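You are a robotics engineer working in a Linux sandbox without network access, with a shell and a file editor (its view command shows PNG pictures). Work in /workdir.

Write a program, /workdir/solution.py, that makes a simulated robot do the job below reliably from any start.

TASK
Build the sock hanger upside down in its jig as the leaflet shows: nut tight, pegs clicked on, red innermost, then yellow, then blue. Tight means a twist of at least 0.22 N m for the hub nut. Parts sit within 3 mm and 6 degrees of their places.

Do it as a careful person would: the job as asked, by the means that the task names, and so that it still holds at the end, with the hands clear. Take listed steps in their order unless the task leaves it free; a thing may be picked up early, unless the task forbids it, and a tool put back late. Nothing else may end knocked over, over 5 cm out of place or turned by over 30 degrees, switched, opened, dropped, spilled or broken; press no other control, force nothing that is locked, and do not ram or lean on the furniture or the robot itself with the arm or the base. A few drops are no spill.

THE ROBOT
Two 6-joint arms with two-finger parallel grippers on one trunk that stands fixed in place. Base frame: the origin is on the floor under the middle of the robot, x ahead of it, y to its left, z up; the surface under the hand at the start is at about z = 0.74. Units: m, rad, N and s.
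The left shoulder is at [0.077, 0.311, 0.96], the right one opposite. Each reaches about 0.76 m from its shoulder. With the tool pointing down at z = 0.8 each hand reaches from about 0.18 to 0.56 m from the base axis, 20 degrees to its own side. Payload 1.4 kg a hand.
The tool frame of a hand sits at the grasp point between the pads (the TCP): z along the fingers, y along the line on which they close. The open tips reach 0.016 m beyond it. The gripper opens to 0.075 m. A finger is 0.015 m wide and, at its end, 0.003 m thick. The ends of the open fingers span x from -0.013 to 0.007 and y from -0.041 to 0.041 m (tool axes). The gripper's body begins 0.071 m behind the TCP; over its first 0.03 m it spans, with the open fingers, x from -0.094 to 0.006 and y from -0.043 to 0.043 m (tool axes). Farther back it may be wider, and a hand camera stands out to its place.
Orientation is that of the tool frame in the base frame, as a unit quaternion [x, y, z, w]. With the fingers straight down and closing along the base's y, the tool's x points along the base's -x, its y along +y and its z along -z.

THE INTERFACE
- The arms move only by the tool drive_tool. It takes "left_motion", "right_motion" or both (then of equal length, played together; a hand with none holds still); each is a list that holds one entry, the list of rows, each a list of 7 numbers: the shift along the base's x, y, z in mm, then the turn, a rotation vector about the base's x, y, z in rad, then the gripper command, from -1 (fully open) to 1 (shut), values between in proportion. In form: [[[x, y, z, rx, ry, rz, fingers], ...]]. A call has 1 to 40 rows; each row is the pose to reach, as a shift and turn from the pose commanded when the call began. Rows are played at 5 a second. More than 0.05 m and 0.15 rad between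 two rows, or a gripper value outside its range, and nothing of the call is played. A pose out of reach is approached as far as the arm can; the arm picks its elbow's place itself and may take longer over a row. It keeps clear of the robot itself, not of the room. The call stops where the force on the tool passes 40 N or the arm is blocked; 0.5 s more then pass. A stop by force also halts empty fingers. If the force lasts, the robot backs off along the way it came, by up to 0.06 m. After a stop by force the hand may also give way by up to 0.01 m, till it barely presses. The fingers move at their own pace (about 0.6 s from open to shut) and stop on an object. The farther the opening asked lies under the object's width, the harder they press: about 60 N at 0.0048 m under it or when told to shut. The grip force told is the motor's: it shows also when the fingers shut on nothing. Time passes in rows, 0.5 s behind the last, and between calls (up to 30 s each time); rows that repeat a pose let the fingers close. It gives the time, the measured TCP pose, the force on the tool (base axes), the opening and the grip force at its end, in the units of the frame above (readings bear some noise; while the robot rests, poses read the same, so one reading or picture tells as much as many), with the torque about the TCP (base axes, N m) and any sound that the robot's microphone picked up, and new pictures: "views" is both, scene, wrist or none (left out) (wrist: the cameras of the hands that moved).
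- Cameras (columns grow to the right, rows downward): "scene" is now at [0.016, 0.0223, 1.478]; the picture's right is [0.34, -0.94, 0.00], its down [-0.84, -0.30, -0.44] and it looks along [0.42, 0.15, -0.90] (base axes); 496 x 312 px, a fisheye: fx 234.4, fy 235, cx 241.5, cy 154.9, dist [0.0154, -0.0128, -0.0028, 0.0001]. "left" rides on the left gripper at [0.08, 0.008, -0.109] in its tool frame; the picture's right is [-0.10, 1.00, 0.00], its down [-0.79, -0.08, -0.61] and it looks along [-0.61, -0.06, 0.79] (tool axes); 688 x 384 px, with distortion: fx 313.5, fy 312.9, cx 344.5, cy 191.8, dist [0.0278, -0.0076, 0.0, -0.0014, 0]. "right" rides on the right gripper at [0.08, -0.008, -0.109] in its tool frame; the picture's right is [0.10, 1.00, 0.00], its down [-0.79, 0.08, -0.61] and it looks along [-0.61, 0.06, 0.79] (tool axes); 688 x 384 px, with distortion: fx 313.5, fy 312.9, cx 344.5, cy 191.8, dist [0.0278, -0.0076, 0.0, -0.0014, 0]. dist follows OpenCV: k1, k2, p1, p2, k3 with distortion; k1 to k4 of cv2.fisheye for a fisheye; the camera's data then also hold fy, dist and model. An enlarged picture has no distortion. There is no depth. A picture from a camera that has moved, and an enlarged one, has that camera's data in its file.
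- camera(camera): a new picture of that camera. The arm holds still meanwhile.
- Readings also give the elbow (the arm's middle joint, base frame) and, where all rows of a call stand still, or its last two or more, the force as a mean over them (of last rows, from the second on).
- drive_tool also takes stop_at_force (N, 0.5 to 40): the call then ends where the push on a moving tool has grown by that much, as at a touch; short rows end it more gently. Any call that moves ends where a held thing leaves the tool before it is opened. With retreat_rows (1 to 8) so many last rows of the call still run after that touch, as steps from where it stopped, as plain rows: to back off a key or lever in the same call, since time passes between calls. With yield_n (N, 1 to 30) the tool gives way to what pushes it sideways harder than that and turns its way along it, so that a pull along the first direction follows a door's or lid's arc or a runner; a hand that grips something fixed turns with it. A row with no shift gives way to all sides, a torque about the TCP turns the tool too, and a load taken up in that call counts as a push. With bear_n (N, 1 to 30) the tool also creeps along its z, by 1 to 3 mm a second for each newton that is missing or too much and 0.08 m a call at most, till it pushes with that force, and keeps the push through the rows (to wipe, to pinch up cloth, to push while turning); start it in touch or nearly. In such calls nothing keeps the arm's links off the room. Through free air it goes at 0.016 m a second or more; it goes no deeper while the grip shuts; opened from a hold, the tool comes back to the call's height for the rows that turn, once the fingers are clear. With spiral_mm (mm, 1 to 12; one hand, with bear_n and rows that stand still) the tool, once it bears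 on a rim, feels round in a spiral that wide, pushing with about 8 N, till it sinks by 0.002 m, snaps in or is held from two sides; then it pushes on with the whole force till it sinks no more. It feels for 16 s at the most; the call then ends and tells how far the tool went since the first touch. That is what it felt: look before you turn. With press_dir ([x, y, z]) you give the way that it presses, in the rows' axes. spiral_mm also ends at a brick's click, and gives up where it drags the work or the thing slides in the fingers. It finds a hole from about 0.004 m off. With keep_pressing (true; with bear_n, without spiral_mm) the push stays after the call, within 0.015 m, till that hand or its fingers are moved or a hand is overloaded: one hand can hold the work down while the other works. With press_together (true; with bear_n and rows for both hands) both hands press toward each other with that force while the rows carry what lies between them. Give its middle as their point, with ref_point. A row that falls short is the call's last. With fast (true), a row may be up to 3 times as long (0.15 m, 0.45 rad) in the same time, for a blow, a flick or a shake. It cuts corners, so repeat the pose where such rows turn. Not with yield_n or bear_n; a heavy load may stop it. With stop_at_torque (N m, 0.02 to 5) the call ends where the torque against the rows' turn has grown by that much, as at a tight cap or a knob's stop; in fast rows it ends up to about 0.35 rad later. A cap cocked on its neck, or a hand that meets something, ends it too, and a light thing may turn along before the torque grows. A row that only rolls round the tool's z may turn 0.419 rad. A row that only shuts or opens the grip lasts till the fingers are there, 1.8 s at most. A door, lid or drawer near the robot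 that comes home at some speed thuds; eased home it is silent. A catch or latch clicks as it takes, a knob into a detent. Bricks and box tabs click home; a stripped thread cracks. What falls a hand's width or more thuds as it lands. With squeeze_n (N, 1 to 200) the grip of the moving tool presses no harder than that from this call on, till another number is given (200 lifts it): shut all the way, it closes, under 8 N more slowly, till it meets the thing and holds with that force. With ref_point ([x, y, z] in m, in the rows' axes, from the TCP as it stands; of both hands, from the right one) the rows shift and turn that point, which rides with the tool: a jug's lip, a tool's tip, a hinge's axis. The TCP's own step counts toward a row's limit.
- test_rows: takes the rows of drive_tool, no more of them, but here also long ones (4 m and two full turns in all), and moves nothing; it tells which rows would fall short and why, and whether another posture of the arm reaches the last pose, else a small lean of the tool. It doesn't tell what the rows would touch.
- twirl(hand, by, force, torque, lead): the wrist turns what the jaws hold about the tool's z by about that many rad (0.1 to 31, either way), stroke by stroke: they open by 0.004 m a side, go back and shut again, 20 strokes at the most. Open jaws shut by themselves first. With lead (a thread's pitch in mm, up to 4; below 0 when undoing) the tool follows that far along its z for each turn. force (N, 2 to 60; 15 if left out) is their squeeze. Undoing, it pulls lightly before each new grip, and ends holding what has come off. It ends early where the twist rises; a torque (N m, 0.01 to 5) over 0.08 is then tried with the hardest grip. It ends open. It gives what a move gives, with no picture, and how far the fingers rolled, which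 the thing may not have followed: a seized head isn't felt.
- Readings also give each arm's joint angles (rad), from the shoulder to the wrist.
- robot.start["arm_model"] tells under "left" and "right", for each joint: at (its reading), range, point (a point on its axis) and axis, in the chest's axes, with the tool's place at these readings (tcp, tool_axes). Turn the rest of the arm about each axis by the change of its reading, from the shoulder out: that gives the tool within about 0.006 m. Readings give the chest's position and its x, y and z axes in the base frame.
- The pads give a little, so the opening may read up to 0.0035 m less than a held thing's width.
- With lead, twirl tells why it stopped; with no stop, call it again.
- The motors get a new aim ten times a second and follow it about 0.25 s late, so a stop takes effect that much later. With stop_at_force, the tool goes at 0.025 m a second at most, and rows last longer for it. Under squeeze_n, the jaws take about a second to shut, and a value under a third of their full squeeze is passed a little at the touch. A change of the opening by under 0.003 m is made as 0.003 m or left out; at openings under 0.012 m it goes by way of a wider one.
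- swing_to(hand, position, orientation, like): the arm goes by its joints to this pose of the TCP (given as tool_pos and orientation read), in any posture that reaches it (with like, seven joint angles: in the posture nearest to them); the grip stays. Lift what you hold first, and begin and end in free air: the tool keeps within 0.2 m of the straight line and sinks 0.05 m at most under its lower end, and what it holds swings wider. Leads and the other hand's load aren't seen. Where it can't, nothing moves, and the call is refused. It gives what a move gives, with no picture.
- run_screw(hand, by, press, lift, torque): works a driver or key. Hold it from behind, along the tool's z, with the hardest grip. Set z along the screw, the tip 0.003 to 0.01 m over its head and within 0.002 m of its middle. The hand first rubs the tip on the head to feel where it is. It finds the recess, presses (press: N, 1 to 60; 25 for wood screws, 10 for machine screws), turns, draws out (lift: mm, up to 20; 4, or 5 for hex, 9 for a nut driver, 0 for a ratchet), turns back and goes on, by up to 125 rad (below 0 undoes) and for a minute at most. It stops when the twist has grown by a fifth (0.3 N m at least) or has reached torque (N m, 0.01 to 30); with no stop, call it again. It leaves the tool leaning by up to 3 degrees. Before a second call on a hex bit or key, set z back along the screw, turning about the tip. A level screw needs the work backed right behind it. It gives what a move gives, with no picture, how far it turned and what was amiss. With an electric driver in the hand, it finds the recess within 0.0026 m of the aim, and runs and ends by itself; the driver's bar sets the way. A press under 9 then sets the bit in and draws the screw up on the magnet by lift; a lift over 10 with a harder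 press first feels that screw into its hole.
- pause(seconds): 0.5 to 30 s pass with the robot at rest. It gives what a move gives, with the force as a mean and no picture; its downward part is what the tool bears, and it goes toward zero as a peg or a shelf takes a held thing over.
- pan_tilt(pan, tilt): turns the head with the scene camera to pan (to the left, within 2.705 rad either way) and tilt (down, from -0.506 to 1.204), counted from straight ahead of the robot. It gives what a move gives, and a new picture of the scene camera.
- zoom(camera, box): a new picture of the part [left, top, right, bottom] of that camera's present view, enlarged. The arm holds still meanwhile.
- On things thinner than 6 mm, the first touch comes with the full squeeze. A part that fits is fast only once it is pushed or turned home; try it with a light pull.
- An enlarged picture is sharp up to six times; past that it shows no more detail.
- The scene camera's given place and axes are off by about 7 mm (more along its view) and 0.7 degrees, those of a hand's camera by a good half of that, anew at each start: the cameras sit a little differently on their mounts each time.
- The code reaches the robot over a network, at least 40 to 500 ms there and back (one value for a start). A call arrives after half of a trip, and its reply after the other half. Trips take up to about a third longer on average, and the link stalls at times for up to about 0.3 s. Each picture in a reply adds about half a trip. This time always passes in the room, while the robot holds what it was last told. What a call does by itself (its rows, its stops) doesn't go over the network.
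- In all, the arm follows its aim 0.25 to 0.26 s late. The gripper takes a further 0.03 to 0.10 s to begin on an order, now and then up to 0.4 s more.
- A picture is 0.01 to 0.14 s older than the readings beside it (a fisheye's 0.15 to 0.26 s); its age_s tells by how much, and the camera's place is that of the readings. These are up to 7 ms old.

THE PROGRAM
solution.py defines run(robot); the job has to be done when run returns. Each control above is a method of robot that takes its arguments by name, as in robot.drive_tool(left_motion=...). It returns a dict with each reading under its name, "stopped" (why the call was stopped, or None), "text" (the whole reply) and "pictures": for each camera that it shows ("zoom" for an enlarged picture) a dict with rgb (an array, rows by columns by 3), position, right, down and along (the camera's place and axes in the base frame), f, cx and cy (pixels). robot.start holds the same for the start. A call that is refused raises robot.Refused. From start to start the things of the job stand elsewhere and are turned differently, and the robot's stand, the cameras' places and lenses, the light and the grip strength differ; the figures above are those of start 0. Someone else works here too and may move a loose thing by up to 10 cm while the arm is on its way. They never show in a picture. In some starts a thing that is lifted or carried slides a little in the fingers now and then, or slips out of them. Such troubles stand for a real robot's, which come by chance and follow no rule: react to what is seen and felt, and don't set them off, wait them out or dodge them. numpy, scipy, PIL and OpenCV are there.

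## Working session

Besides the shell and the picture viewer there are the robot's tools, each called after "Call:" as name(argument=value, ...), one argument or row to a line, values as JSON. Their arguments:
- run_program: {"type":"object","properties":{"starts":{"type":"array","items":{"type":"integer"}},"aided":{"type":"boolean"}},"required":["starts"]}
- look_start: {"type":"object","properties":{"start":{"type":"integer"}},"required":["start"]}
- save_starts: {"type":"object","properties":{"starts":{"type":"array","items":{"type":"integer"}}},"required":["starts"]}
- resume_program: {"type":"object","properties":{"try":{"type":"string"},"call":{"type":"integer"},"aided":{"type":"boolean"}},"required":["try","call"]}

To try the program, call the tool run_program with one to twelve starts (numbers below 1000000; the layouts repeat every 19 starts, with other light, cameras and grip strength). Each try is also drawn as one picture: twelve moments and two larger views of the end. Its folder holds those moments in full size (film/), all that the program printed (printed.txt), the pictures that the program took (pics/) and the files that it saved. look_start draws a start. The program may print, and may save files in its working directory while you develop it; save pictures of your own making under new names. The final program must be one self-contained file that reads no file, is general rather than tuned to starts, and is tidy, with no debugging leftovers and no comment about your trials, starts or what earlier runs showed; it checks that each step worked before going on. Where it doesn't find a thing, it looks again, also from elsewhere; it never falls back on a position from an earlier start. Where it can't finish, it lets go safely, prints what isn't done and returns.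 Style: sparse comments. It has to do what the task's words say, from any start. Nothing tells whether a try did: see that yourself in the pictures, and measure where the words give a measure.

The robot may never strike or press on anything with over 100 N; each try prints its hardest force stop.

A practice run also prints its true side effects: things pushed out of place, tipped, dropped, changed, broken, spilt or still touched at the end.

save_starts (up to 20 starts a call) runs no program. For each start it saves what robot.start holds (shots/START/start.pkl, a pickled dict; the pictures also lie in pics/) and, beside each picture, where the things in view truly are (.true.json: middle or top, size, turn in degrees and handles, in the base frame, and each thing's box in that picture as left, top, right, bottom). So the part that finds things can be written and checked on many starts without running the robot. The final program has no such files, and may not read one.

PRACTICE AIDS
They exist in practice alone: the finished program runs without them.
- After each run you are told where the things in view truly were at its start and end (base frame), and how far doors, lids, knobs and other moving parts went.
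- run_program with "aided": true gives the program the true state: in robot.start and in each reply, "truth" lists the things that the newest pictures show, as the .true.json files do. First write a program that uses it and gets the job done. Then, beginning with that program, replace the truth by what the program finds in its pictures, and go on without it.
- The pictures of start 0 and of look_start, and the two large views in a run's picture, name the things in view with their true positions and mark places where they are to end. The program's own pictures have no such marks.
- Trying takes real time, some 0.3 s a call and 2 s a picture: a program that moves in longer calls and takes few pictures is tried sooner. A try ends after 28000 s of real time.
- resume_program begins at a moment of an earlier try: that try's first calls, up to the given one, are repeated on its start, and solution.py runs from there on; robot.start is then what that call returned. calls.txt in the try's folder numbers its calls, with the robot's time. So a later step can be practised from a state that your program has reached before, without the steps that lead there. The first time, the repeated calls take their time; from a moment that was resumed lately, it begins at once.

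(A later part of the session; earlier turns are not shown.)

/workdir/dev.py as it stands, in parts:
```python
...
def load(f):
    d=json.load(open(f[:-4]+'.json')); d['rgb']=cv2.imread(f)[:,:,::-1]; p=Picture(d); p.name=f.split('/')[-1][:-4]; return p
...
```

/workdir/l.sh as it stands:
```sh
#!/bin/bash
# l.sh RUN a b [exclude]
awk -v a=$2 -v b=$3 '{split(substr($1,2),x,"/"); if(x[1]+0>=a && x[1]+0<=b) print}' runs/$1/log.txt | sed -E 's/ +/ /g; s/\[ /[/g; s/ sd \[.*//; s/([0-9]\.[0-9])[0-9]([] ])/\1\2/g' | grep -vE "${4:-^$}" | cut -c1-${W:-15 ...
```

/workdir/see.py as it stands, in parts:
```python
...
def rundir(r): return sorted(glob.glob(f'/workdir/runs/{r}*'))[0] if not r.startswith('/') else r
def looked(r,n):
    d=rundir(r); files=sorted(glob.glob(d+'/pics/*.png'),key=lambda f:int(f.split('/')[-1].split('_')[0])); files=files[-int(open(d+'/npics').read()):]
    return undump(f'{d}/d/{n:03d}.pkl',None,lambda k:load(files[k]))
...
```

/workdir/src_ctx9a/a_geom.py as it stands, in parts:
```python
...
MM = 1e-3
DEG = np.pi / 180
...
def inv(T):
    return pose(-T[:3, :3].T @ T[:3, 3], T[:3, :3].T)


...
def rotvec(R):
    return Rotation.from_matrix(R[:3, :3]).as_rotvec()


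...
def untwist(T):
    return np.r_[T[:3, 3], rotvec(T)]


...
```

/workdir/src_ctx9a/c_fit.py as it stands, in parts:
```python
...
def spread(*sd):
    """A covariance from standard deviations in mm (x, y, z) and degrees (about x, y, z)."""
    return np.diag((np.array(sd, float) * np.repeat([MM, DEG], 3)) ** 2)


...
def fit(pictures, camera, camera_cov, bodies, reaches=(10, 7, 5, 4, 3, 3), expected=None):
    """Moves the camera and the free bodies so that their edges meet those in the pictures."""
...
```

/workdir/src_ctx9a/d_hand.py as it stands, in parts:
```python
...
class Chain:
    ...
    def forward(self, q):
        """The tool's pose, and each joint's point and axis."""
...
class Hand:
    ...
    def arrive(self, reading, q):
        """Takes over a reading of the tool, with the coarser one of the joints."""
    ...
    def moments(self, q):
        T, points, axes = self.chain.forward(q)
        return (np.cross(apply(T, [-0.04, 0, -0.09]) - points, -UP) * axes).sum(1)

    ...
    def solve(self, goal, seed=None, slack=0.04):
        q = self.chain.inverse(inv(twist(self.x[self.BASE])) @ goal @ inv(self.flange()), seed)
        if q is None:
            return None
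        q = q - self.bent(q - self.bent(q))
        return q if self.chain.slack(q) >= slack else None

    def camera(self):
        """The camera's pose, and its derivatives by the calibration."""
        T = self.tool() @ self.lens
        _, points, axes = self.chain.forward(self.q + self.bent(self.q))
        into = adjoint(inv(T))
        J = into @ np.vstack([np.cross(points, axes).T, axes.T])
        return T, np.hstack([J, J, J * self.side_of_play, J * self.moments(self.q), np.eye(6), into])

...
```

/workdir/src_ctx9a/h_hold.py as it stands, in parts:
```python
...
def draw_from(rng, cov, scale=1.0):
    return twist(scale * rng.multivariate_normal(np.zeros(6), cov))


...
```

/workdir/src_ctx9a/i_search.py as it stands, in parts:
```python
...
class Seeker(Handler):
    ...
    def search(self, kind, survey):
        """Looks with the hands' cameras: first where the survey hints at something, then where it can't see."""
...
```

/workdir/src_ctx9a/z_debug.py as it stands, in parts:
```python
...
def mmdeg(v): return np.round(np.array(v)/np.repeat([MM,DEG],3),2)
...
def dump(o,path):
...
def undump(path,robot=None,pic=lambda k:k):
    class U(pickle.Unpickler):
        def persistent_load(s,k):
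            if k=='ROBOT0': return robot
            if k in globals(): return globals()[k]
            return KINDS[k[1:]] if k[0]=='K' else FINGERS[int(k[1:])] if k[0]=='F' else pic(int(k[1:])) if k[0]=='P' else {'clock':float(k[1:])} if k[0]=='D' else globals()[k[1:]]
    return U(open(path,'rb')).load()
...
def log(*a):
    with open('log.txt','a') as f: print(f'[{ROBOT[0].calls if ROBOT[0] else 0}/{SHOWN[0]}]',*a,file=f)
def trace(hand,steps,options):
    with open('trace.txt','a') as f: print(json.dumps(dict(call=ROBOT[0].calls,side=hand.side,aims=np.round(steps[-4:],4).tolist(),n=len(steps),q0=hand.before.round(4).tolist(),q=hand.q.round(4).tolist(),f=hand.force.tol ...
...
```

View /workdir/v/a.jpg

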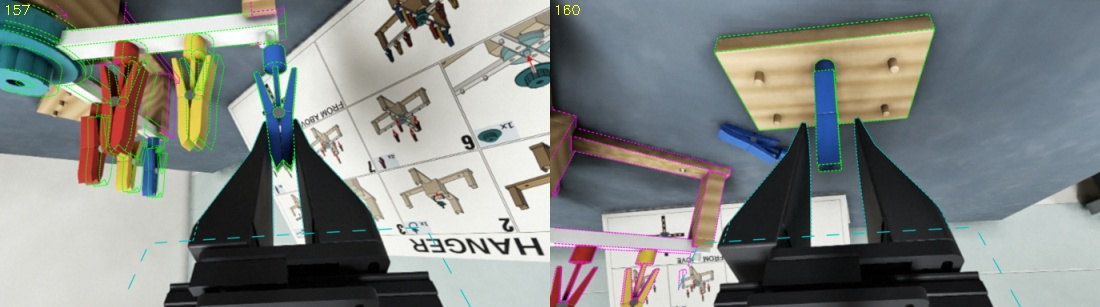

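```bash
cd /workdir && python3 - <<'EOF'
import json,numpy as np
np.set_printoptions(precision=3,suppress=True,linewidth=200)
for l in open('runs/032_start57/trace.txt'):
    t=json.loads(l)
    if 648<=t['call']<=697: print(t['call'],t['by'],np.array(t['q']),np.round((np.array(t['aims'][-1])-t['q'])*1000).astype(int),np.array(t['f']).round(0))
from dev import *
j=undump('runs/032_start57/state_698.pkl'); h=j.hands[0]
print(h.chain.low,h.chain.high); print((h.x.reshape(6,6)*1000).round(1)); print((np.sqrt(np.diag(h.P)).reshape(6,6)*1000).round(1))
EOF
```

```text
648 follow [ 0.106  0.643  1.57   0.855  0.911 -1.359] [  1 -11   3  -6  -3  -1] [5. 1. 0.]
649 follow [ 0.412  1.021  0.587  0.956  1.36  -0.288] [ 0  2 -6 -5 -3 11] [-12.   5.  -4.]
653 follow [ 0.414  1.005  0.703  0.852  1.372 -0.276] [  1  -9 -11   7  -1  -3] [15. -6.  3.]
654 align [ 0.414  1.005  0.703  0.854  1.363 -0.281] [  0 -12  -3   1   0   2] [-7.  3. -3.]
655 align [ 0.414  1.005  0.695  0.867  1.364 -0.288] [ -1 -12   4 -12  -3   4] [ 7. -3.  2.]
658 align [ 0.423  1.006  0.69   0.857  1.378 -0.279] [-1 -6  2  4 -3 -3] [ 0.  0. -0.]
659 align [ 0.422  1.005  0.688  0.876  1.377 -0.289] [  1  -3  -2 -11  -2   3] [ 4. -1.  1.]
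660 align [ 0.422  1.005  0.688  0.873  1.377 -0.283] [-1 -1 -3 -7 -2 -1] [-8.  2. -3.]
661 align [ 0.422  1.005  0.688  0.862  1.377 -0.289] [-1  0 -4  4 -3  3] [-4.  2. -2.]
662 align [ 0.423  1.005  0.684  0.871  1.377 -0.283] [-2 -1  1 -4 -2 -2] [-13.   4.  -4.]
663 align [ 0.423  1.005  0.672  0.874  1.381 -0.283] [-1 -1  8 -4 -3  0] [ 0. -0.  0.]
664 align [ 0.423  1.014  0.67   0.888  1.379 -0.29 ] [  0  -2  -2 -10   0   3] [-6.  3. -3.]
665 align [ 0.423  1.013  0.67   0.875  1.381 -0.29 ] [-2  0 -4  4 -4  0] [-4.  2. -2.]
666 align [ 0.422  1.013  0.67   0.887  1.384 -0.28 ] [ 0 -1 -3 -8 -2 -1] [ 3. -1.  1.]
667 align [ 0.423  1.014  0.649  0.887  1.384 -0.281] [-1 -1 17 -8 -2  1] [-1. -0. -0.]
670 follow [ 0.424  1.028  0.644  0.913  1.374 -0.281] [  1  -6   1 -17   3  -2] [-2.  2. -2.]
671 align [ 0.424  1.028  0.644  0.902  1.374 -0.291] [ 0 -4 -4 -3 -2  1] [ 4. -2.  1.]
672 align [ 0.426  1.028  0.644  0.895  1.374 -0.284] [-3 -1 -3  4 -3 -2] [-9.  4. -3.]
673 align [ 0.425  1.028  0.644  0.904  1.379 -0.283] [ 0 -4 -4 -5 -1 -1] [-1. -0. -1.]
674 align [ 0.424  1.028  0.644  0.897  1.379 -0.29 ] [ 0 -1 -4  1 -3  4] [ 1.  0. -1.]
675 align [ 0.423  1.028  0.639  0.904  1.379 -0.281] [ 0 -4  1 -6 -2  0] [ 9. -5.  2.]
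678 align [ 0.425  1.028  0.632  0.907  1.362 -0.291] [-3 -1  3 -3  3  4] [-6.  3. -1.]
679 align [ 0.427  1.035  0.62   0.911  1.379 -0.269] [-3 -4  9 -5 -3 -1] [-3.  1. -1.]
680 align [ 0.428  1.035  0.616  0.922  1.388 -0.281] [-1  0  0 -7 -6  2] [-12.   5.  -4.]
681 align [ 0.428  1.036  0.606  0.923  1.389 -0.271] [-1  2  7 -6 -3 -1] [-4.  2. -1.]
682 align [ 0.428  1.037  0.606  0.927  1.388 -0.28 ] [-1  6 -4 -3 -2  0] [-4.  1.  0.]
683 align [ 0.429  1.049  0.6    0.925  1.389 -0.284] [-1 -6  2 -1 -3  4] [-2. -0. -1.]
684 align [ 0.428  1.049  0.601  0.931  1.391 -0.278] [ 1 -4 -4 -3 -2  2] [ 3. -1. -0.]
685 align [ 0.427  1.049  0.607  0.922  1.391 -0.276] [  1  -4 -10   5  -3   0] [ 3. -2.  0.]
686 align [ 0.425  1.05   0.607  0.922  1.391 -0.268] [ 1 -7 -4 -1 -2 -2] [ 7. -5.  1.]
687 align [ 0.427  1.049  0.606  0.927  1.391 -0.267] [-2 -7 -2 -6 -3  1] [ 3. -2.  0.]
688 sink [ 0.428  1.052  0.604  0.927  1.391 -0.268] [-2 27 -2 -1 -2  1] [-15.   7.  -2.]
689 push [ 0.423  1.012  0.693  0.86   1.386 -0.285] [  1  35  48  55 -12 -10] [-1.  0.  6.]
690 push [ 0.418  1.007  0.712  0.85   1.391 -0.272] [  3 110  87 117  11  12] [-4.  3. 17.]
691 push [ 0.417  1.015  0.721  0.857  1.389 -0.283] [  4 176 110 185   6 -11] [ 3. -0. 26.]
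692 follow [ 0.421  1.05   0.567  0.974  1.386 -0.279] [ -4 -15  34 -22   1  -4] [ 7. -3.  2.]
695 push [ 0.414  1.002  0.73   0.873  1.386 -0.28 ] [ 7 36 45 13  6  4] [-1.  2.  7.]
696 relax [ 0.414  1.001  0.716  0.876  1.385 -0.279] [-1  0 11 -4 -1 -1] [-12.   5.  -3.]
697 set_grip [ 0.414  1.001  0.716  0.876  1.385 -0.279] [ 0  0 11 -4 -2  0] [-8.  2. -0.]Traceback (most recent call last):
  File "<stdin>", line 7, in <module>
NameError: name 'undump' is not defined
```

```bash
cd /workdir && cat see.py | head -20; python3 - <<'EOF'
import re,glob,numpy as np
for f in sorted(glob.glob('runs/032_start*/log.txt')):
    V=[];bad=[]
    for l in open(f):
        m=re.match(r'\[(\d+)/\d+\]   look \[([^\]]*)\] ([0-9./ ]*)',l)
        if m:
            v=np.array([float(x) for x in m.group(2).split()]); ms=np.array([[float(y) for y in x.split('/')] for x in m.group(3).split() if '/' in x])
            V.append(v); mm=(ms[:,0]*ms[:,1]).sum()/max(1,ms[:,1].sum())
            if (mm<.5 and ms[:,1].sum()>30) or np.abs(v[:3]).max()>1.6: bad.append(f'{m.group(1)}:{v[:3]}{mm:.2f}')
    print(f[5:16],np.std(V,0).round(2),bad)
EOF
```

```text
"""see.py RUN COLS SCALE n n n ... -> v/a.jpg (overlays of logged looks); n suffix r = raw"""
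from dev import *
_log=log
exec(open('/workdir/src/z_debug.py').read()); log=_log
def rundir(r): return sorted(glob.glob(f'/workdir/runs/{r}*'))[0] if not r.startswith('/') else r
def looked(r,n):
    d=rundir(r); files=sorted(glob.glob(d+'/pics/*.png'),key=lambda f:int(f.split('/')[-1].split('_')[0])); files=files[-int(open(d+'/npics').read()):]
    return undump(f'{d}/d/{n:03d}.pkl',None,lambda k:load(files[k]))
if __name__=='__main__':
    ims=[]
    for a in sys.argv[4:]:
        p,c,b=looked(sys.argv[1],int(a.rstrip('r'))); im=p.rgb[:,:,::-1].copy() if a[-1]=='r' else overlay(p,c,b)
        s=float(sys.argv[3]); im=cv2.resize(im,None,fx=s,fy=s,interpolation=cv2.INTER_AREA); cv2.putText(im,a,(3,14),0,.45,(0,255,255),1); ims.append(im)
    tile(ims,'/workdir/v/a.jpg',int(sys.argv[2]))
032_start57 [0.75 0.48 0.49 0.1  0.11 0.07] ['54:[ 2.19 -0.53  1.1 ]0.75', '81:[-1.68 -0.6   0.41]0.72', '107:[-0.54  0.35  1.84]0.67', '122:[-1.94 -0.32 -0.62]0.70', '175:[0.96 1.38 0.09]0.42', '179:[ 4.41 -1.09  0.51]0.71', '302:[ 0.62 -0.88 -1.9 ]0.59', '652:[ 2.24 -0.77 -0.15]0.36', '657:[ 2.13  0.06 -0.92]0.74', '669:[ 2.07 -0.46 -0.09]0.75', '694:[ 1.07 -0.28  0.39]0.39']
032_start58 [0.47 0.41 0.59 0.1  0.11 0.1 ] ['47:[-0.2  -0.11 -2.52]0.74', '535:[-0.42 -0.29 -1.88]0.74']
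032_start59 [0.48 0.51 0.4  0.09 0.08 0.13] ['39:[2.29 1.13 0.92]0.74', '80:[-2.08  0.27  0.03]0.75']
032_start60 [0.65 0.92 0.66 0.14 0.12 0.19] ['41:[ 4.01  3.97 -0.19]0.76', '126:[ 0.85 -1.66 -1.24]0.75', '145:[-0.29 -0.41  2.04]0.67', '198:[-1.62 -0.45  0.25]0.74', '200:[-1.07 -3.35  0.16]0.80', '325:[ 0.56 -4.86 -3.87]0.45', '328:[ 0.63 -3.92 -2.74]0.41', '331:[ 0.02 -2.27 -0.06]0.48', '670:[-1.68 -0.78 -2.1 ]0.66']
032_start61 [0.4  0.61 0.53 0.11 0.09 0.11] ['40:[ 0.74  1.63 -2.33]0.76', '81:[-0.26  2.2  -1.  ]0.70', '245:[0.8  1.69 0.54]0.79']
032_start62 [0.78 0.85 0.69 0.1  0.15 0.1 ] ['38:[ 2.77  1.31 -3.29]0.78', '52:[-5.82  5.57  4.04]0.78', '55:[ 1.52 -3.84  0.92]0.80', '106:[ 0.82 -0.25  1.68]0.85', '179:[ 1.24 -1.67  0.36]0.73']
032_start63 [0.59 0.52 0.46 0.1  0.08 0.09] ['38:[ 3.53  1.65 -1.02]0.79', '72:[-3.47 -2.16 -1.35]0.08']
032_start70 [0.41 0.48 0.48 0.1  0.1  0.08] ['52:[0.68 0.03 2.49]0.85']
032_start71 [0.6  0.56 0.49 0.09 0.11 0.12] ['38:[2.06 0.93 0.28]0.78', '40:[-0.69 -1.9  -0.06]0.78', '66:[ 1.62  1.   -0.08]0.78', '117:[ 0.03 -1.78 -0.46]0.79', '178:[ 3.01 -0.26 -0.25]0.78', '224:[ 1.86 -0.23 -1.41]0.62']
032_start72 [0.66 0.47 0.66 0.09 0.14 0.12] ['38:[0.61 1.61 0.18]0.77', '50:[3.13 1.69 0.9 ]0.73', '56:[-0.68 -1.03 -3.14]0.74', '66:[-1.5   0.24 -2.92]0.75', '103:[ 0.25 -0.47 -1.87]0.82', '107:[0.   0.15 1.71]0.81', '283:[ 0.27 -0.93 -1.94]0.71', '455:[-1.75  0.4  -1.54]0.76', '595:[-2.14  0.11 -0.49]0.79', '720:[-1.73  0.36 -0.39]0.79']
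032_start73 [0.45 0.39 0.39 0.1  0.11 0.1 ] ['40:[ 2.19  0.86 -1.36]0.77']
032_start74 [0.46 0.56 0.5  0.11 0.11 0.11] ['39:[1.18 2.2  0.76]0.73', '66:[ 0.54  0.5  -1.7 ]0.72', '68:[-1.76 -0.97 -0.01]0.78', '151:[ 1.69 -0.   -0.32]0.77']
```

```bash
cd /workdir && ./l.sh 032_start60 308 345 zzz | cut -c1-210; python3 see.py 032_start60 3 0.6 83 84 85 86 87 88
```

```text
[312/80] aim [-0.3 0.2 -2.2 0.1 -0.0 0.0] -> [-0.3 0.3 -1.3 -0.1 -0.1 -0.1] 6
[313/80] sunk [-0.7 -0.3 7.2 -0.1 0.3 -0.1] [-3.4 -3.3 0.9]
[314/80] pressed 2 [-2.3 0.8 2.5 0.0 0.3 -0. ] [2.7 1.9 2.3]
[315/80] pressed 3 [0.0 -0.1 -1.1 -0.0 -0.0 -0.0] [-3.6 -3.1 3.5]
[320/80] look [-0.1 0.0 -0.6 0.1 -0.1 0.0] 0.70/361 0.71/673 0 [0.3 0.0 -0.3 -0.4 0.2 -0.1]
[320/82] PLACED arm [0.3 0.0 -0.3 -0.4 0.2 -0.1] 0.7 361 
[320/82] SAVED 320 call 320 sim 685.3 real 1362 cpu 88
[320/82] MOUNT nut left from [454.6 -118.7] to [462.2 15.3 ] costs 0.7 2.1 at [-0. 5. 22.1] tilt 30
[324/82] CREPT [2.5 3.6 3.8 -0.7 0.2 0.3]
[325/82] look [0.5 -4.8 -3.8 0.5 0.0 0.1] 0.83/87 0.41/808 11 [2.7 -2.6 -0.0 -0.0 0.0 -0.0]
[327/83] CREPT [-0.6 -0.8 -0.5 0.1 -0.0 -0.1]
[328/83] look [0.6 -3.9 -2.7 0.2 -0.1 0.4] 0.86/120 0.31/527 11 [0.6 -1.9 -0.1 0.0 0.0 -0.0]
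[329/84] down [-3.6 -1.7 -3.3 0.3 -0.1 -0.1]
[331/84] look [0.0 -2.2 -0.0 0.1 -0.0 0.1] 0.88/116 0.37/447 11 [3.0 0.8 0.1 0.0 0.0 0.0]
[331/85] at grasp [2.0 -0.6 -2.0 0.3 0.3 -0.1] 1
[332/85] gripped 30.599999999999998 [-1.7 0. 2.3 -0. -0.1 0. ]
[335/85] CREPT [0.5 0.2 -0.0 -0.0 0.0 -0.0]
[337/85] slid? 1 0.8 0.41
[337/85] look [-1.1 -0.5 0.8 -0.0 -0. -0.1] 0.74/59 0.81/493 0.76/383 0.79/362 0.86/91 0.81/69 0.78/175 0.80/266 0 [0.3 0.1 -0.0 -0.0 0.0 -0.0] [0.4 -
[337/87] held [0.2 -1.2 2.1 0.2 -0.7 0.0]
[338/87] aim [7.6 0.0 29.4 0.1 -1.5 -0.3] -> [-0.5 -0.2 -5.5 0.2 -0.6 0.1] 0
[340/87] look [-0.8 0.0 0.4 -0.0 -0.0 -0.1] 0.00/0 0.72/251 0.67/272 0.78/271 0.74/116 0.73/79 0.77/342 0.80/355 0 [0. 0. 0. 0. 0. 0.] [0.1 -0. 0. 0. 
[340/89] held [-0.0 0.1 0.1 -0.1 -0. -0.0]
[344/89] aim [-1.5 -0.5 -3.2 0.1 -0.4 0.1] -> [-0.3 0.0 -0.9 -0.1 -0.3 0.8] 4
[345/89] sunk [0.3 0.1 7.4 -0.2 -1.2 0.7] [-4. 4. 1.3]
```

View /workdir/v/a.jpg

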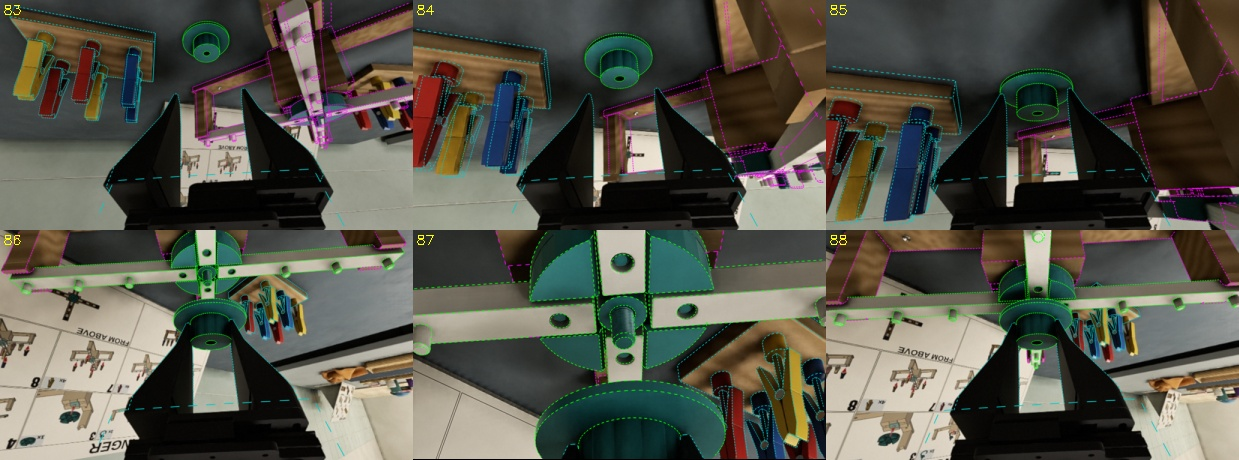

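```bash
cd /workdir && head -5 runs/032_start57/calls.txt | cut -c1-200; ls runs/032_start57/pics | sed -n 20,24p; cat > res.py <<'EOF'
"""res.py RUN: refit logged looks with a wide prior -> res_RUN.pkl"""
from see import *
r=sys.argv[1]; d=rundir(r)
calls=[(int(l.split(']')[0][1:].split('/')[0]),int(l.split(']')[0].split('/')[1])) for l in open(d+'/log.txt') if ']   look' in l or ']   jig' in l]
tr=[json.loads(l) for l in open(d+'/trace.txt')]
job=undump(d+'/state_end.pkl'); out=[]
for (c,n),(c2,n2) in zip(calls,calls[1:]):
    L=[looked(r,k) for k in range(n+1,n2+1)]
    pics=[l[0] for l in L]; cam,bodies=L[0][1:]
    t=[t for t in tr if t['call']<c][-1]; h=[h for h in job.hands if h.side==t['side']][0]
    st=[b for b in bodies if b.cov is None and b.weight and not b.rides][0]
    if st.seen<80: continue
    for b in bodies:
        if b.rides: b.weight=0; b.cov=None
    wide=spread(5,5,5,1,1,1); best=None; T0=[b.T for b in bodies]
    for k in range(8):
        for b,T in zip(bodies,T0): b.T=T
        c0=cam
        if k:
            c0=cam@draw_from(np.random.default_rng(k),wide,.5*(k>1)); c0=fit(pics[:1],c0,wide,bodies,(30,22,16,12,9),cam)[0]
        c1,cov=fit(pics,c0,wide,bodies,(7,5,4,3,3),cam)
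        m=sum(b.match*b.seen for b in bodies)/sum(b.seen for b in bodies)
        if best is None or m>best[0]: best=(m,c1,cov,st.match)
        if m>.62 and st.match>.55: break
    h.arrive(pics[0].told@inv(h.told_lens),np.array(t['q']))
    out.append(dict(call=c,side=h.side,q=h.q.copy(),cam=best[1],cov=best[2],m=best[0],aim=np.array(t['aims'][-1]),held=t['held']))
pickle.dump(out,open(f't/res_{r}.pkl','wb')); print(r,len(out),sum(o['m']<.55 for o in out))
EOF
time (echo 57 60 62 72 | xargs -P2 -n1 -I{} -d' ' sh -c 'python3 res.py 032_start{}')
```

```text
1 1.0 s drive_tool
2 1.1 s zoom
3 2.6 s drive_tool
4 2.7 s zoom
5 4.2 s drive_tool
017_zoom.png
018_zoom.json
018_zoom.png
019_zoom.json
019_zoom.png
032_start60 111 0
032_start57 91 3
032_start62 74 0
032_start72 96 0xargs: warning: options --max-args and --replace/-I/-i are mutually exclusive, ignoring previous --max-args value

real	0m42.732s
user	1m13.659s
sys	0m2.159s
```

```bash
cd /workdir && cat > res2.py <<'EOF'
from see import *
def analyse(r,side,extra,verbose=False):
    d=rundir(r); job=undump(d+'/state_end.pkl'); h=[h for h in job.hands if h.side==side][0]
    O=[o for o in pickle.load(open(f't/res_{r}.pkl','rb')) if o['side']==side and o['m']>.55]
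    tr=[t for t in map(json.loads,open(d+'/trace.txt')) if t['side']==side]
    s=np.zeros(6); S={}; last=None
    for t in tr:
        q=np.array(t['q'])
        if last is not None: s=np.clip(s-(q-last)/.003,-1,1)
        last=q; S[t['call']]=s
    h.x[h.LOCAL]=0; A=[];Y=[];W=[]
    for o in O:
        h.q=o['q']; h.side_of_play=S[max(k for k in S if k<o['call'])]
        T,H=h.camera(); y=untwist(inv(T)@o['cam']); J=H[:,:6]; o['s']=h.side_of_play; o['mom']=h.moments(h.q); o['J']=J
        A.append(np.hstack([H]+[J*e for e in extra(h,o)])); Y.append(y)
        W.append(np.linalg.inv(o['cov']*2+J@J.T*.0012**2+spread(.1,.1,.1,.02,.02,.02)))
    n=A[0].shape[1]; sd=np.r_[0.012, 0.015, 0.015, 0.045, 0.04, 0.04,[1e-6]*6,[.004]*6,[.04]*6,[.001]*3,[.008]*3,.01,.01,.004,.004,.004,.012,[.004]*(n-36)]
    x=np.linalg.solve(sum(a.T@w@a for a,w in zip(A,W))+np.diag(sd**-2.),sum(a.T@w@y for a,w,y in zip(A,W,Y)))
    R=[y-a@x for a,y in zip(A,Y)]; chi=np.array([r_@w@r_ for r_,w in zip(R,W)])
    print(r,side,len(O),'chi %.1f max %.0f'%(chi.mean(),chi.max()),'rms',mmdeg(np.std(R,0)),'play',((x+np.r_[h.x,np.zeros(n-36)])[12:18]*1e3).round(1),'extra',(x[36:]*1e3).round(1))
    if verbose:
        for o,r_,w,c in zip(O,R,W,chi):
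            if c>2.2*chi.mean() or verbose==2:
                dq=np.linalg.solve(o['J'].T@np.linalg.inv(o['cov']*2+spread(.1,.1,.1,.02,.02,.02))@o['J']+np.eye(6)/.005**2,o['J'].T@np.linalg.inv(o['cov']*2+spread(.1,.1,.1,.02,.02,.02))@r_)
                print('  ',o['call'],'dq',(dq*1e3).round().astype(int),'s',o['s'].round(0).astype(int),'mom',(o['mom']*1e3).round().astype(int)[1:],'q',o['q'].round(2))
if __name__=='__main__':
  for r in sys.argv[1:]:
    for side in('left','right'):
        analyse(r,side,lambda h,o:[],side=='left' and r[-2:] in('57','60'))
        analyse(r,side,lambda h,o:[np.tanh(o['mom']/.02)])
EOF
python3 res2.py 032_start57 032_start60 032_start62 032_start72
```

```text
032_start57 left 34 chi 11.8 max 103 rms [1.72 0.68 0.67 0.15 0.24 0.09] play [ 0.9  0.   0.2  1.  -1.5 -0.6] extra []
   652 dq [-13   1  -2  -2   3   2] s [-1 -1  1 -1 -1 -1] mom [551 326  79  12   0] q [ 0.41  1.02  0.58  0.95  1.36 -0.29]
   677 dq [-6  1 -2  0  2  0] s [ 0 -1  1 -1 -1 -1] mom [553 327  77  11   0] q [ 0.42  1.03  0.64  0.9   1.38 -0.28]
   694 dq [-11   3  -4  -3   2   1] s [ 0 -1  1 -1  1  0] mom [551 322  75  11   0] q [ 0.42  1.05  0.57  0.97  1.39 -0.28]
032_start57 left 34 chi 11.3 max 96 rms [1.71 0.68 0.65 0.14 0.23 0.11] play [ 0.7  0.   0.1  0.9 -1.9 -0.7] extra [ 0.   0.3 -0.2  0.1  5.9 -0.3]
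032_start57 right 54 chi 5.9 max 67 rms [0.72 0.85 0.59 0.17 0.17 0.1 ] play [ 1.6 -0.  -0.5 -0.5 -0.3 -0.4] extra []
032_start57 right 54 chi 5.7 max 66 rms [0.71 0.85 0.58 0.17 0.17 0.1 ] play [ 1.6  0.  -0.5 -0.5 -0.5 -0.4] extra [ 0.   0.2 -0.   2.   4.  -0. ]
032_start60 left 57 chi 35.1 max 346 rms [1.6  1.15 1.43 0.27 0.33 0.19] play [ 1.3  1.   0.7  1.  -0.4  0.7] extra []
   325 dq [  6  -1   6  11 -10  15] s [-1 -1  1  1 -1 -1] mom [529 285  38 -31   0] q [1.   1.18 0.42 1.26 2.05 1.23]
   328 dq [ 2 -4  9 16 -4 24] s [ 1 -1 -1  1  1  1] mom [550 297  45 -30   0] q [0.92 1.28 0.49 1.04 2.04 1.14]
   331 dq [ 4  0  2 10  3 25] s [ 1  1 -1  1  1 -1] mom [552 296  44 -29   0] q [0.92 1.32 0.55 0.95 2.04 1.15]
032_start60 left 57 chi 34.3 max 347 rms [1.56 1.12 1.4  0.27 0.33 0.19] play [ 1.2  1.   0.8  1.1 -0.5  0.7] extra [ 0.   2.1 -1.9 -7.7  1.8 -0.1]
032_start60 right 54 chi 2.6 max 16 rms [0.79 0.8  0.71 0.1  0.15 0.11] play [ 1.7  0.2  0.   0.3 -0.1  0.1] extra []
032_start60 right 54 chi 2.5 max 16 rms [0.79 0.8  0.71 0.1  0.15 0.11] play [ 1.7  0.2  0.   0.3 -0.1  0.1] extra [ 0.   0.1  0.  -0.8  1.   0.3]
032_start62 left 33 chi 9.3 max 157 rms [1.28 1.33 0.72 0.12 0.17 0.14] play [ 1.  -0.3  0.1 -0.4 -0.3 -0.2] extra []
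032_start62 left 33 chi 9.2 max 158 rms [1.28 1.31 0.71 0.12 0.17 0.14] play [ 1.  -0.3  0.1 -0.4 -0.4 -0.3] extra [0.  0.6 0.1 1.5 1.2 0.9]
032_start62 right 41 chi 4.5 max 32 rms [0.51 0.65 0.45 0.14 0.13 0.09] play [ 0.7  0.6 -0.1 -0.2 -0.2 -0.1] extra []
032_start62 right 41 chi 4.2 max 33 rms [0.5  0.66 0.42 0.14 0.13 0.09] play [ 0.7  0.6 -0.1 -0.1 -0.3 -0.2] extra [ 0.  -0.3  0.4  3.5  2.1  0.7]
032_start72 left 45 chi 6.4 max 76 rms [0.93 1.05 1.02 0.13 0.17 0.18] play [ 0.   0.3  0.2 -0.1 -0.6 -0.3] extra []
032_start72 left 45 chi 6.2 max 71 rms [0.92 1.03 1.03 0.14 0.16 0.16] play [ 0.   0.3  0.2 -0.2 -0.7 -0.3] extra [ 0.   0.2  0.3  2.7  3.  -0.8]
032_start72 right 51 chi 7.9 max 105 rms [0.86 0.74 0.71 0.13 0.17 0.14] play [ 0.6  0.5 -0.2  0.  -0.   0.3] extra []
032_start72 right 51 chi 7.6 max 103 rms [0.84 0.74 0.72 0.13 0.17 0.14] play [ 0.6  0.5 -0.2  0.1 -0.2  0.3] extra [ 0.   0.6 -0.2  3.7  3.8  0.2]
```

```bash
cd /workdir && python3 - <<'EOF'
from res2 import *
analyse('032_start57','left',lambda h,o:[],2)
analyse('032_start62','left',lambda h,o:[],1)
analyse('032_start72','left',lambda h,o:[],1)
analyse('032_start72','right',lambda h,o:[],1)
analyse('032_start57','right',lambda h,o:[],1)
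EOF
```

```text
032_start57 left 34 chi 11.8 max 103 rms [1.72 0.68 0.67 0.15 0.24 0.09] play [ 0.9  0.   0.2  1.  -1.5 -0.6] extra []
   31 dq [ 4  0 -1 -1  0  0] s [-1 -1  1  1  1 -1] mom [456 290  38   1   0] q [0.73 0.68 1.19 1.   1.56 0.09]
   33 dq [ 1  1 -1 -1  0  0] s [-1  1 -1  1 -1 -1] mom [409 299  54 -21  -1] q [1.03 0.43 1.62 0.71 1.92 1.33]
   36 dq [ 1  0  1  1 -1  0] s [ 1 -1  1 -1  1  1] mom [420 301  54  21   1] q [ 0.45  0.47  1.54  0.74  1.22 -1.14]
   38 dq [2 0 0 0 1 1] s [-1 -1  1 -1 -1 -1] mom [463 270  26   5  -1] q [0.8  0.82 0.72 1.41 1.55 1.2 ]
   41 dq [ 2  1 -1  1  1 -1] s [ 1  1 -1  1  1  1] mom [232 267  58  36   2] q [ 0.24 -0.13  2.54  0.31  0.98 -1.83]
   44 dq [-1  3 -1  0  1 -1] s [ 1 -1 -1  1  0  1] mom [235 169  42  38   2] q [ 0.23  0.25  2.6  -0.01  0.98 -1.9 ]
   48 dq [ 0  3 -1  0  0 -2] s [ 1 -1  1  1  1  1] mom [252 155  45  38   2] q [ 0.24  0.38  2.56 -0.11  0.97 -1.88]
   54 dq [2 0 1 0 0 0] s [-1 -1  1 -1 -1  1] mom [509 282  32 -57   0] q [ 1.    1.04  0.89  0.96  2.4  -1.98]
   63 dq [ 1  0  1 -2  1 -1] s [-1  1 -1  1 -1  0] mom [507 283  37 -57   0] q [ 1.    1.01  1.02  0.82  2.42 -2.03]
   74 dq [ 1  0  2 -1  0 -1] s [-1  1  1 -1 -1  1] mom [505 274  36 -58   0] q [ 0.99  1.06  1.08  0.72  2.43 -2.03]
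   164 dq [ 0  0  0 -2  0  0] s [-1  1 -1  1  1  1] mom [239 277  63  25   0] q [-0.49 -0.14  2.52  0.29  1.16 -0.6 ]
   167 dq [ 0  1  0  0 -2  1] s [-1 -1  1  1 -1 -1] mom [293 216  70  21   0] q [-0.35  0.3   2.47 -0.14  1.23 -0.47]
   171 dq [1 1 0 1 1 0] s [ 0 -1 -1  1  1  1] mom [291 184  70  21   0] q [-0.35  0.42  2.5  -0.3   1.22 -0.47]
   446 dq [ 3  0 -1  1  0  1] s [-1 -1  1  1  1  1] mom [407 257  18  42   0] q [ 0.17  0.6   1.53  0.86  0.93 -1.28]
   453 dq [ 0  0  0  0 -3 -1] s [-1 -1 -1  1 -1 -1] mom [414 244  21  41   0] q [ 0.21  0.7   1.6   0.69  0.94 -1.24]
   458 dq [ 3 -2  2  3 -3  1] s [-1 -1  1 -1 -1 -1] mom [534 331  80   6   0] q [ 0.58  0.88  0.84  0.84  1.46 -0.14]
   462 dq [ 3 -1  1  4  0  0] s [-1  1  0 -1  0 -1] mom [534 331  79   5   0] q [ 0.58  0.87  0.91  0.77  1.48 -0.14]
   478 dq [-1 -2  0  1  0 -1] s [ 1  1 -1  1 -1 -1] mom [385 277  44  -5   0] q [0.19 0.42 1.79 0.61 1.65 0.24]
   480 dq [ 1 -1 -1  0  0 -1] s [ 1 -1 -1  1 -1  1] mom [396 260  45  -5   0] q [0.19 0.54 1.82 0.45 1.65 0.22]
   484 dq [ 4 -1  1  2  0  1] s [-1 -1  1 -1  1  1] mom [483 300  49   2   0] q [ 0.71  0.77  0.96  1.06  1.54 -0.03]
   488 dq [ 4 -1  3 -2  0  2] s [-1 -1 -1  1  0  1] mom [486 299  47   2   0] q [ 0.71  0.79  0.99  1.02  1.55 -0.03]
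   501 dq [ 1  1  0 -1  0  0] s [ 1  1 -1  1  1  1] mom [342 227  -3  44   0] q [-0.03  0.45  1.78  0.93  0.91 -1.53]
   504 dq [ 0  1  0  0 -1  0] s [-1 -1 -1  1  1 -1] mom [344 210   2  44   0] q [ 0.01  0.53  1.88  0.72  0.9  -1.48]
   513 dq [ 1 -2  1  3 -2  0] s [-1 -1 -1  1 -1 -1] mom [543 333  81   9   0] q [ 0.49  0.92  0.84  0.79  1.42 -0.21]
   643 dq [ 2  0  0  0 -1  0] s [-1 -1  1  1  1  1] mom [396 248   8  44   0] q [ 0.07  0.6   1.54  0.94  0.91 -1.41]
   646 dq [ 0  1  0  0 -1 -1] s [-1 -1 -1  1  1 -1] mom [399 233  11  44   0] q [ 0.11  0.68  1.62  0.75  0.91 -1.36]
   652 dq [-13   1  -2  -2   3   2] s [-1 -1  1 -1 -1 -1] mom [551 326  79  12   0] q [ 0.41  1.02  0.58  0.95  1.36 -0.29]
   657 dq [-3  0  0  2  3  2] s [-1  1  1 -1  1  1] mom [551 329  78  12   0] q [ 0.41  1.    0.69  0.87  1.36 -0.29]
   669 dq [-6  1 -1  0  1  1] s [-1 -1  1 -1 -1 -1] mom [554 330  80  11   0] q [ 0.42  1.01  0.65  0.89  1.38 -0.28]
   677 dq [-6  1 -2  0  2  0] s [ 0 -1  1 -1 -1 -1] mom [553 327  77  11   0] q [ 0.42  1.03  0.64  0.9   1.38 -0.28]
   694 dq [-11   3  -4  -3   2   1] s [ 0 -1  1 -1  1  0] mom [551 322  75  11   0] q [ 0.42  1.05  0.57  0.97  1.39 -0.28]
   700 dq [ 4 -2  1 -1  1 -3] s [ 1  1 -1  1 -1 -1] mom [359 271  41  -8   0] q [0.34 0.34 1.9  0.6  1.7  0.37]
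   703 dq [ 1 -2  1 -2  1 -1] s [ 1 -1 -1  1 -1  1] mom [366 250  42  -8   0] q [0.33 0.46 1.96 0.41 1.7  0.35]
   708 dq [ 3 -1  0  1  1  1] s [-1  1  1 -1  1  1] mom [395 295  46   2   0] q [ 0.71  0.38  1.58  0.84  1.55 -0.02]
032_start62 left 33 chi 9.3 max 157 rms [1.28 1.33 0.72 0.12 0.17 0.14] play [ 1.  -0.3  0.1 -0.4 -0.3 -0.2] extra []
   52 dq [-9 11 -3 -6 -4 -6] s [-1 -1  1 -1  1 -1] mom [501 254   7  58   0] q [0.59 1.21 0.41 1.47 0.76 1.66]
032_start72 left 45 chi 6.4 max 76 rms [0.93 1.05 1.02 0.13 0.17 0.18] play [ 0.   0.3  0.2 -0.1 -0.6 -0.3] extra []
   50 dq [-5 -1  5  6 -1  7] s [-1 -1  1 -1  1 -1] mom [548 297  47  55   0] q [0.5  1.26 0.4  1.1  0.73 1.93]
   66 dq [-3  2 -6  0 -3 -1] s [-1  1  1 -1  1 -1] mom [545 295  46  56   0] q [0.5  1.24 0.73 0.79 0.7  1.98]
   484 dq [-2  0 -4 -1 -2  1] s [ 0 -1  1 -1 -1  0] mom [611 373 123  -2   0] q [ 0.78  1.13  0.54  0.49  1.61 -0.01]
032_start72 right 51 chi 7.9 max 105 rms [0.86 0.74 0.71 0.13 0.17 0.14] play [ 0.6  0.5 -0.2  0.  -0.   0.3] extra []
   283 dq [ -3   6 -13   8  -1   0] s [-1  1 -1 -1  1  1] mom [462 252   0   7   0] q [ 0.43  0.92  0.93  1.3   1.42 -1.64]
   343 dq [-1 -4  8 -5 -2  0] s [-1  1 -1 -1  1  1] mom [463 252   0   8   0] q [ 0.44  0.93  0.93  1.29  1.42 -1.64]
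   382 dq [ 2 -9 15 -8  3  2] s [ 0 -1  1 -1 -1  1] mom [477 260  11   6   0] q [ 0.44  0.97  0.67  1.41  1.44 -1.04]
   679 dq [ 3 -1 -1  1  5  4] s [ 0 -1  0  1  1 -1] mom [528 320  69  28   0] q [ 0.04  0.9   0.84  0.87  1.11 -0.64]
032_start57 right 54 chi 5.9 max 67 rms [0.72 0.85 0.59 0.17 0.17 0.1 ] play [ 1.6 -0.  -0.5 -0.5 -0.3 -0.4] extra []
   134 dq [ 0 -2  8 -6  3  3] s [ 1  1  1 -1  0  0] mom [507 300  48   6   0] q [ 0.5   0.9   0.94  0.95  1.47 -0.29]
   147 dq [ 3 -4  5 -4  2  3] s [-1 -1 -1  1  1  1] mom [434 248  -1  -6   0] q [ 0.69  0.78  1.2   1.17  1.6  -1.72]
   322 dq [-4  2 -6  7 -3 -3] s [-1  1 -1 -1  1  1] mom [455 250  -2   4   0] q [ 0.52  0.89  0.99  1.27  1.47 -1.53]
   342 dq [-6 -4  6  0 -7 -8] s [-1  1 -1 -1  1  1] mom [455 250  -2   4   0] q [ 0.53  0.89  0.99  1.27  1.47 -1.54]
```

```bash
cd /workdir && cat > res3.py <<'EOF'
from see import *
for r in sys.argv[1:]:
  d=rundir(r)
  calls=[(int(l.split(']')[0][1:].split('/')[0]),int(l.split(']')[0].split('/')[1])) for l in open(d+'/log.txt') if ']   look' in l or ']   jig' in l]
  tr=[json.loads(l) for l in open(d+'/trace.txt')]
  job=undump(d+'/state_end.pkl'); out=[]
  for c,n in calls:
    t=[t for t in tr if t['call']<c][-1]; h=[h for h in job.hands if h.side==t['side']][0]
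    if t['q'][2]>.75 and c%9: continue
    p=looked(r,n+1)[0]; reading=p.told@inv(h.told_lens); T=h.chain.forward(np.array(t['q']))[0]
    out.append((t['q'][2],c,h.side,(reading[:3,3]-T[:3,3])/MM,rotvec(reading@inv(T))/DEG))
  for o in sorted(out)[:14]: print(r,*o)
EOF
python3 res3.py 032_start57 032_start60; sed -n 1,60p src/a_geom.py
```

```text
032_start57 0.4451 175 left [0.3  0.15 0.47] [-0.1  -0.11 -0.04]
032_start57 0.5667 694 left [0.12 0.41 0.35] [-0.06 -0.13  0.01]
032_start57 0.5868 652 left [1.61 0.45 2.43] [-0.27 -0.45  0.19]
032_start57 0.5985 179 left [0.43 0.45 0.11] [-0.07 -0.17  0.04]
032_start57 0.6393 677 left [0.18 0.19 0.41] [-0.05 -0.16 -0.04]
032_start57 0.6485 399 right [ 0.41 -0.23  1.73] [-0.02 -0.1  -0.05]
032_start57 0.6492 669 left [0.01 0.13 0.27] [-0.07 -0.12  0.02]
032_start57 0.6952 657 left [0.15 0.21 0.49] [-0.04 -0.16 -0.04]
032_start57 0.6996 528 right [-0.2  -0.28  0.26] [-0.08  0.01 -0.04]
032_start57 0.7031 225 left [-0.43 -0.03  0.23] [ 0.04  0.13 -0.09]
032_start57 0.7225 38 left [0.17 0.42 0.32] [ 0.07 -0.07 -0.08]
032_start57 0.8382 513 left [-0.07  0.08  0.73] [-0.08 -0.12  0.01]
032_start57 0.8503 396 right [ 0.08 -0.16  0.12] [-0.12 -0.01  0.02]
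032_start57 0.8935 54 left [-0.1  -0.63 -0.22] [-0.12  0.09 -0.1 ]
032_start60 0.4152 325 left [-1.02  2.96 -4.95] [0.76 0.48 0.01]
032_start60 0.4826 107 right [0.44 0.05 0.06] [-0.04 -0.03  0.01]
032_start60 0.4891 126 right [0.51 0.01 0.01] [-0.04 -0.05  0.01]
032_start60 0.4957 328 left [ 0.38 -0.68  0.89] [-0.17 -0.1   0.03]
032_start60 0.5462 331 left [-0.11  0.1  -0.04] [-0.01 -0.09  0.05]
032_start60 0.5923 145 right [0.26 0.03 0.08] [-0.   -0.01 -0.02]
032_start60 0.6125 110 right [ 0.26 -0.13  0.02] [-0.07 -0.03  0.04]
032_start60 0.6417 129 right [ 0.32 -0.04 -0.15] [-0.06  0.01  0.01]
032_start60 0.7101 564 right [ 0.09  0.1  -0.22] [-0.08 -0.02  0.01]
032_start60 0.7991 27 right [-0.16 -0.04 -0.43] [-0.1   0.   -0.02]
032_start60 0.9824 198 left [-0.07  0.37  0.61] [ 0.01 -0.1   0.12]
032_start60 1.0721 423 left [-0.2  -0.04 -0.08] [-0.05 -0.03  0.05]
032_start60 1.2644 306 right [ 0.12  0.39 -0.24] [-0.1  -0.06  0.05]
032_start60 1.3387 513 right [-0.12  0.17 -0.2 ] [-0.15 -0.03  0.02]
from collections import Counter, namedtuple
from functools import partial
from itertools import combinations, islice, product

import cv2
import numpy as np
from scipy.linalg import block_diag
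from scipy.optimize import linear_sum_assignment
from scipy.spatial import ConvexHull
from scipy.spatial.transform import Rotation

MM = 1e-3
DEG = np.pi / 180
UP = np.array([0., 0., 1.])


# ---------------------------------------------------------------- poses

def unit(v):
    v = np.asarray(v, float)
    return v / np.maximum(np.linalg.norm(v, axis=-1, keepdims=True), 1e-12)


def pose(p=(0, 0, 0), R=None):
    T = np.eye(4)
    T[:3, 3] = p
    if R is not None:
        T[:3, :3] = R
    return T


def shift(x=0., y=0., z=0.):
    return pose((x, y, z))


def turn(x=0., y=0., z=0.):
    return pose(R=cv2.Rodrigues(np.array([x, y, z], float))[0])


def flat(x, y, z, yaw):
    return shift(x, y, z) @ turn(z=yaw)


def inv(T):
    return pose(-T[:3, :3].T @ T[:3, 3], T[:3, :3].T)


def apply(T, X):
    return np.asarray(X, float) @ T[:3, :3].T + T[:3, 3]


def rotvec(R):
    return Rotation.from_matrix(R[:3, :3]).as_rotvec()


def twist(v):
    return shift(*v[:3]) @ turn(*v[3:])


def untwist(T):
```

```bash
cd /workdir && cat runs/032_start57/pics/100_*.json | tr -d '\n ' | cut -c1-600; echo; (for s in 58 59 61 63 70 71 73 74; do echo 032_start$s; done; for s in 41 45 46 47 48 49 50 53 56; do echo 031_start$s; done) | xargs -P2 -n1 python3 res.py | tr '\n' ';'; python3 - <<'EOF'
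from res2 import *
import io,contextlib,re
shapes={'none':None,'lin.8':lambda q:max(0,.8-q)/.25*2,'lin.7':lambda q:max(0,.7-q)/.2*2,'sat':lambda q:np.clip((.78-q)/.25,0,1)*2,'quad':lambda q:(max(0,1-q)/.45)**2*2,'exp':lambda q:np.exp((.55-q)/.15)*2}
print(list(shapes))
for f in sorted(glob.glob('t/res_*.pkl')):
    r=f[6:-4]
    for side in('left','right'):
        qs=sorted(o['q'][2] for o in pickle.load(open(f,'rb')) if o['side']==side and o['m']>.55)
        if qs[0]>.7: continue
        row=[]
        for n,g in shapes.items():
            b=io.StringIO()
            with contextlib.redirect_stdout(b): analyse(r,side,(lambda h,o:[np.full(6,g(o['q'][2]))]) if g else lambda h,o:[])
            m=re.search(r'chi (\S+) max (\d+)',b.getvalue()); row.append(f'{m.group(1)}/{m.group(2)}')
            if n=='sat': ex=b.getvalue().split('extra')[1].strip()
        print(r[-2:],side[0],np.round(qs[:3],2),*row,ex)
EOF
```

```text
{"position":[0.4415,-0.2855,0.8454],"right":[-0.7183,0.6942,-0.0462],"down":[0.2522,0.3217,0.9127],"along":[0.6485,0.6439,-0.4061],"f":313.5,"cx":344.5,"cy":191.8,"fy":312.9,"dist":[0.0278,-0.0076,0.0,-0.0014,0],"model":"radial","age_s":0.043}

032_start58 92 0;032_start59 86 0;032_start61 80 0;032_start63 82 0;032_start70 91 1;032_start71 87 0;032_start73 89 0;032_start74 82 0;031_start45 94 1;031_start41 100 2;031_start46 103 0;031_start47 87 0;031_start48 91 0;031_start49 93 0;031_start53 105 4;031_start50 99 2;031_start56 87 1;['none', 'lin.8', 'lin.7', 'sat', 'quad', 'exp']
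41 l [0.45 0.52 0.66] 34.9/330 17.5/98 20.4/111 18.0/105 16.8/96 17.3/98 [  4.3 -14.7  33.5  -6.9  -2.7  11.5]
41 r [0.49 0.59 0.65] 4.0/40 3.8/41 3.6/41 3.8/41 3.8/41 3.7/41 [-0.5  1.7  1.  -1.2 -0.6 -0.6]
45 l [0.55 0.57 0.66] 4.5/16 4.1/15 4.2/15 4.1/15 4.0/15 4.0/15 [ 2.1  2.  -2.4  0.5  1.5  0.9]
46 r [0.58 0.66 0.7 ] 25.3/297 16.3/159 21.4/215 17.5/156 18.2/160 19.9/197 [  0.2  20.9 -32.1  10.8  -1.1  -1.5]
47 l [0.63 0.71 0.72] 4.1/14 4.0/15 4.0/14 4.0/15 4.0/15 4.0/15 [ 1.1  1.2 -2.2  0.7  0.3  1. ]
47 r [0.58 0.65 0.65] 9.6/77 8.4/73 8.6/77 8.3/74 8.4/70 8.5/72 [-2.9 -0.4  0.  -0.6 -4.4 -5.4]
50 l [0.7  0.75 0.89] 12.3/103 12.1/103 12.3/103 12.1/103 12.1/104 11.9/104 [ 2.   2.  -1.5 -2.9  2.3  5.2]
53 l [0.48 0.54 0.61] 9.1/66 8.1/31 8.0/32 8.2/33 8.2/31 8.0/32 [-1.  -1.1  2.3  0.4 -3.7  1.7]
53 r [0.53 0.64 0.66] 9.1/114 8.8/113 8.9/114 8.8/113 8.8/114 8.8/113 [ 1.6 -2.9  1.5 -0.6 -1.5  1.9]
56 l [0.68 0.69 0.81] 3.4/17 3.2/17 3.3/17 3.2/17 3.3/16 3.3/16 [ 1.4  1.3  2.2 -0.4  1.4  1. ]
57 l [0.57 0.58 0.64] 11.8/103 1.9/7 2.8/22 1.9/7 2.2/9 2.3/8 [-8.5  3.5 -5.8 -1.2  1.7  0.6]
58 l [0.63 0.8  0.82] 3.3/8 3.1/8 3.1/8 3.1/8 3.1/9 3.1/9 [1.3 0.6 1.6 0.1 1.9 3.6]
60 l [0.42 0.49 0.55] 35.1/346 18.5/60 19.3/80 17.7/57 17.9/67 19.3/105 [ 4.3 -6.5 14.4  4.7 -2.7 15. ]
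60 r [0.49 0.59 0.61] 2.6/16 2.3/9 2.3/9 2.3/9 2.3/9 2.3/9 [-0.7  1.5  1.2 -1.3 -1.   0.6]
61 l [0.51 0.55 0.6 ] 1.7/4 1.5/4 1.5/4 1.5/4 1.5/4 1.5/4 [ 0.4  1.5 -2.4  0.2 -0.3 -0.4]
61 r [0.52 0.6  0.61] 14.2/146 13.7/144 13.8/145 13.7/145 13.7/140 13.8/140 [-0.3  2.2 -5.1  2.8 -1.  -3. ]
62 l [0.41 0.65 0.65] 9.3/157 5.3/40 4.5/32 5.9/51 5.3/39 4.5/29 [-5.5  5.5  1.4 -3.7 -2.5 -4.3]
63 l [0.68 0.89 0.91] 5.1/64 5.1/64 5.1/64 5.1/64 5.1/64 5.1/64 [-0.3  1.4 -1.4 -0.1  1.2  0.2]
70 l [0.67 0.74 0.82] 2.9/37 2.6/32 2.8/37 2.7/34 2.6/31 2.7/33 [-0.3 -2.5  4.1  2.2 -0.7  1.1]
72 l [0.4  0.54 0.55] 6.4/76 4.6/22 4.5/18 4.9/34 4.5/20 4.4/15 [-1.3  1.7 -4.5  5.3 -0.8  2.7]
72 r [0.67 0.75 0.78] 7.9/105 7.3/77 7.7/99 7.4/81 7.2/81 7.3/86 [ 2.8 -5.6  8.9 -4.3  3.3  2.6]
73 l [0.62 0.76 0.78] 2.0/7 1.9/7 1.9/7 1.9/7 1.9/7 1.9/6 [ 1.2  0.8 -0.5 -1.6  1.3 -1. ]
74 l [0.69 0.71 0.81] 3.7/34 3.6/34 3.7/34 3.6/34 3.5/34 3.4/34 [ 1.9  0.2 -1.  -2.   2.9 -0.7]
```

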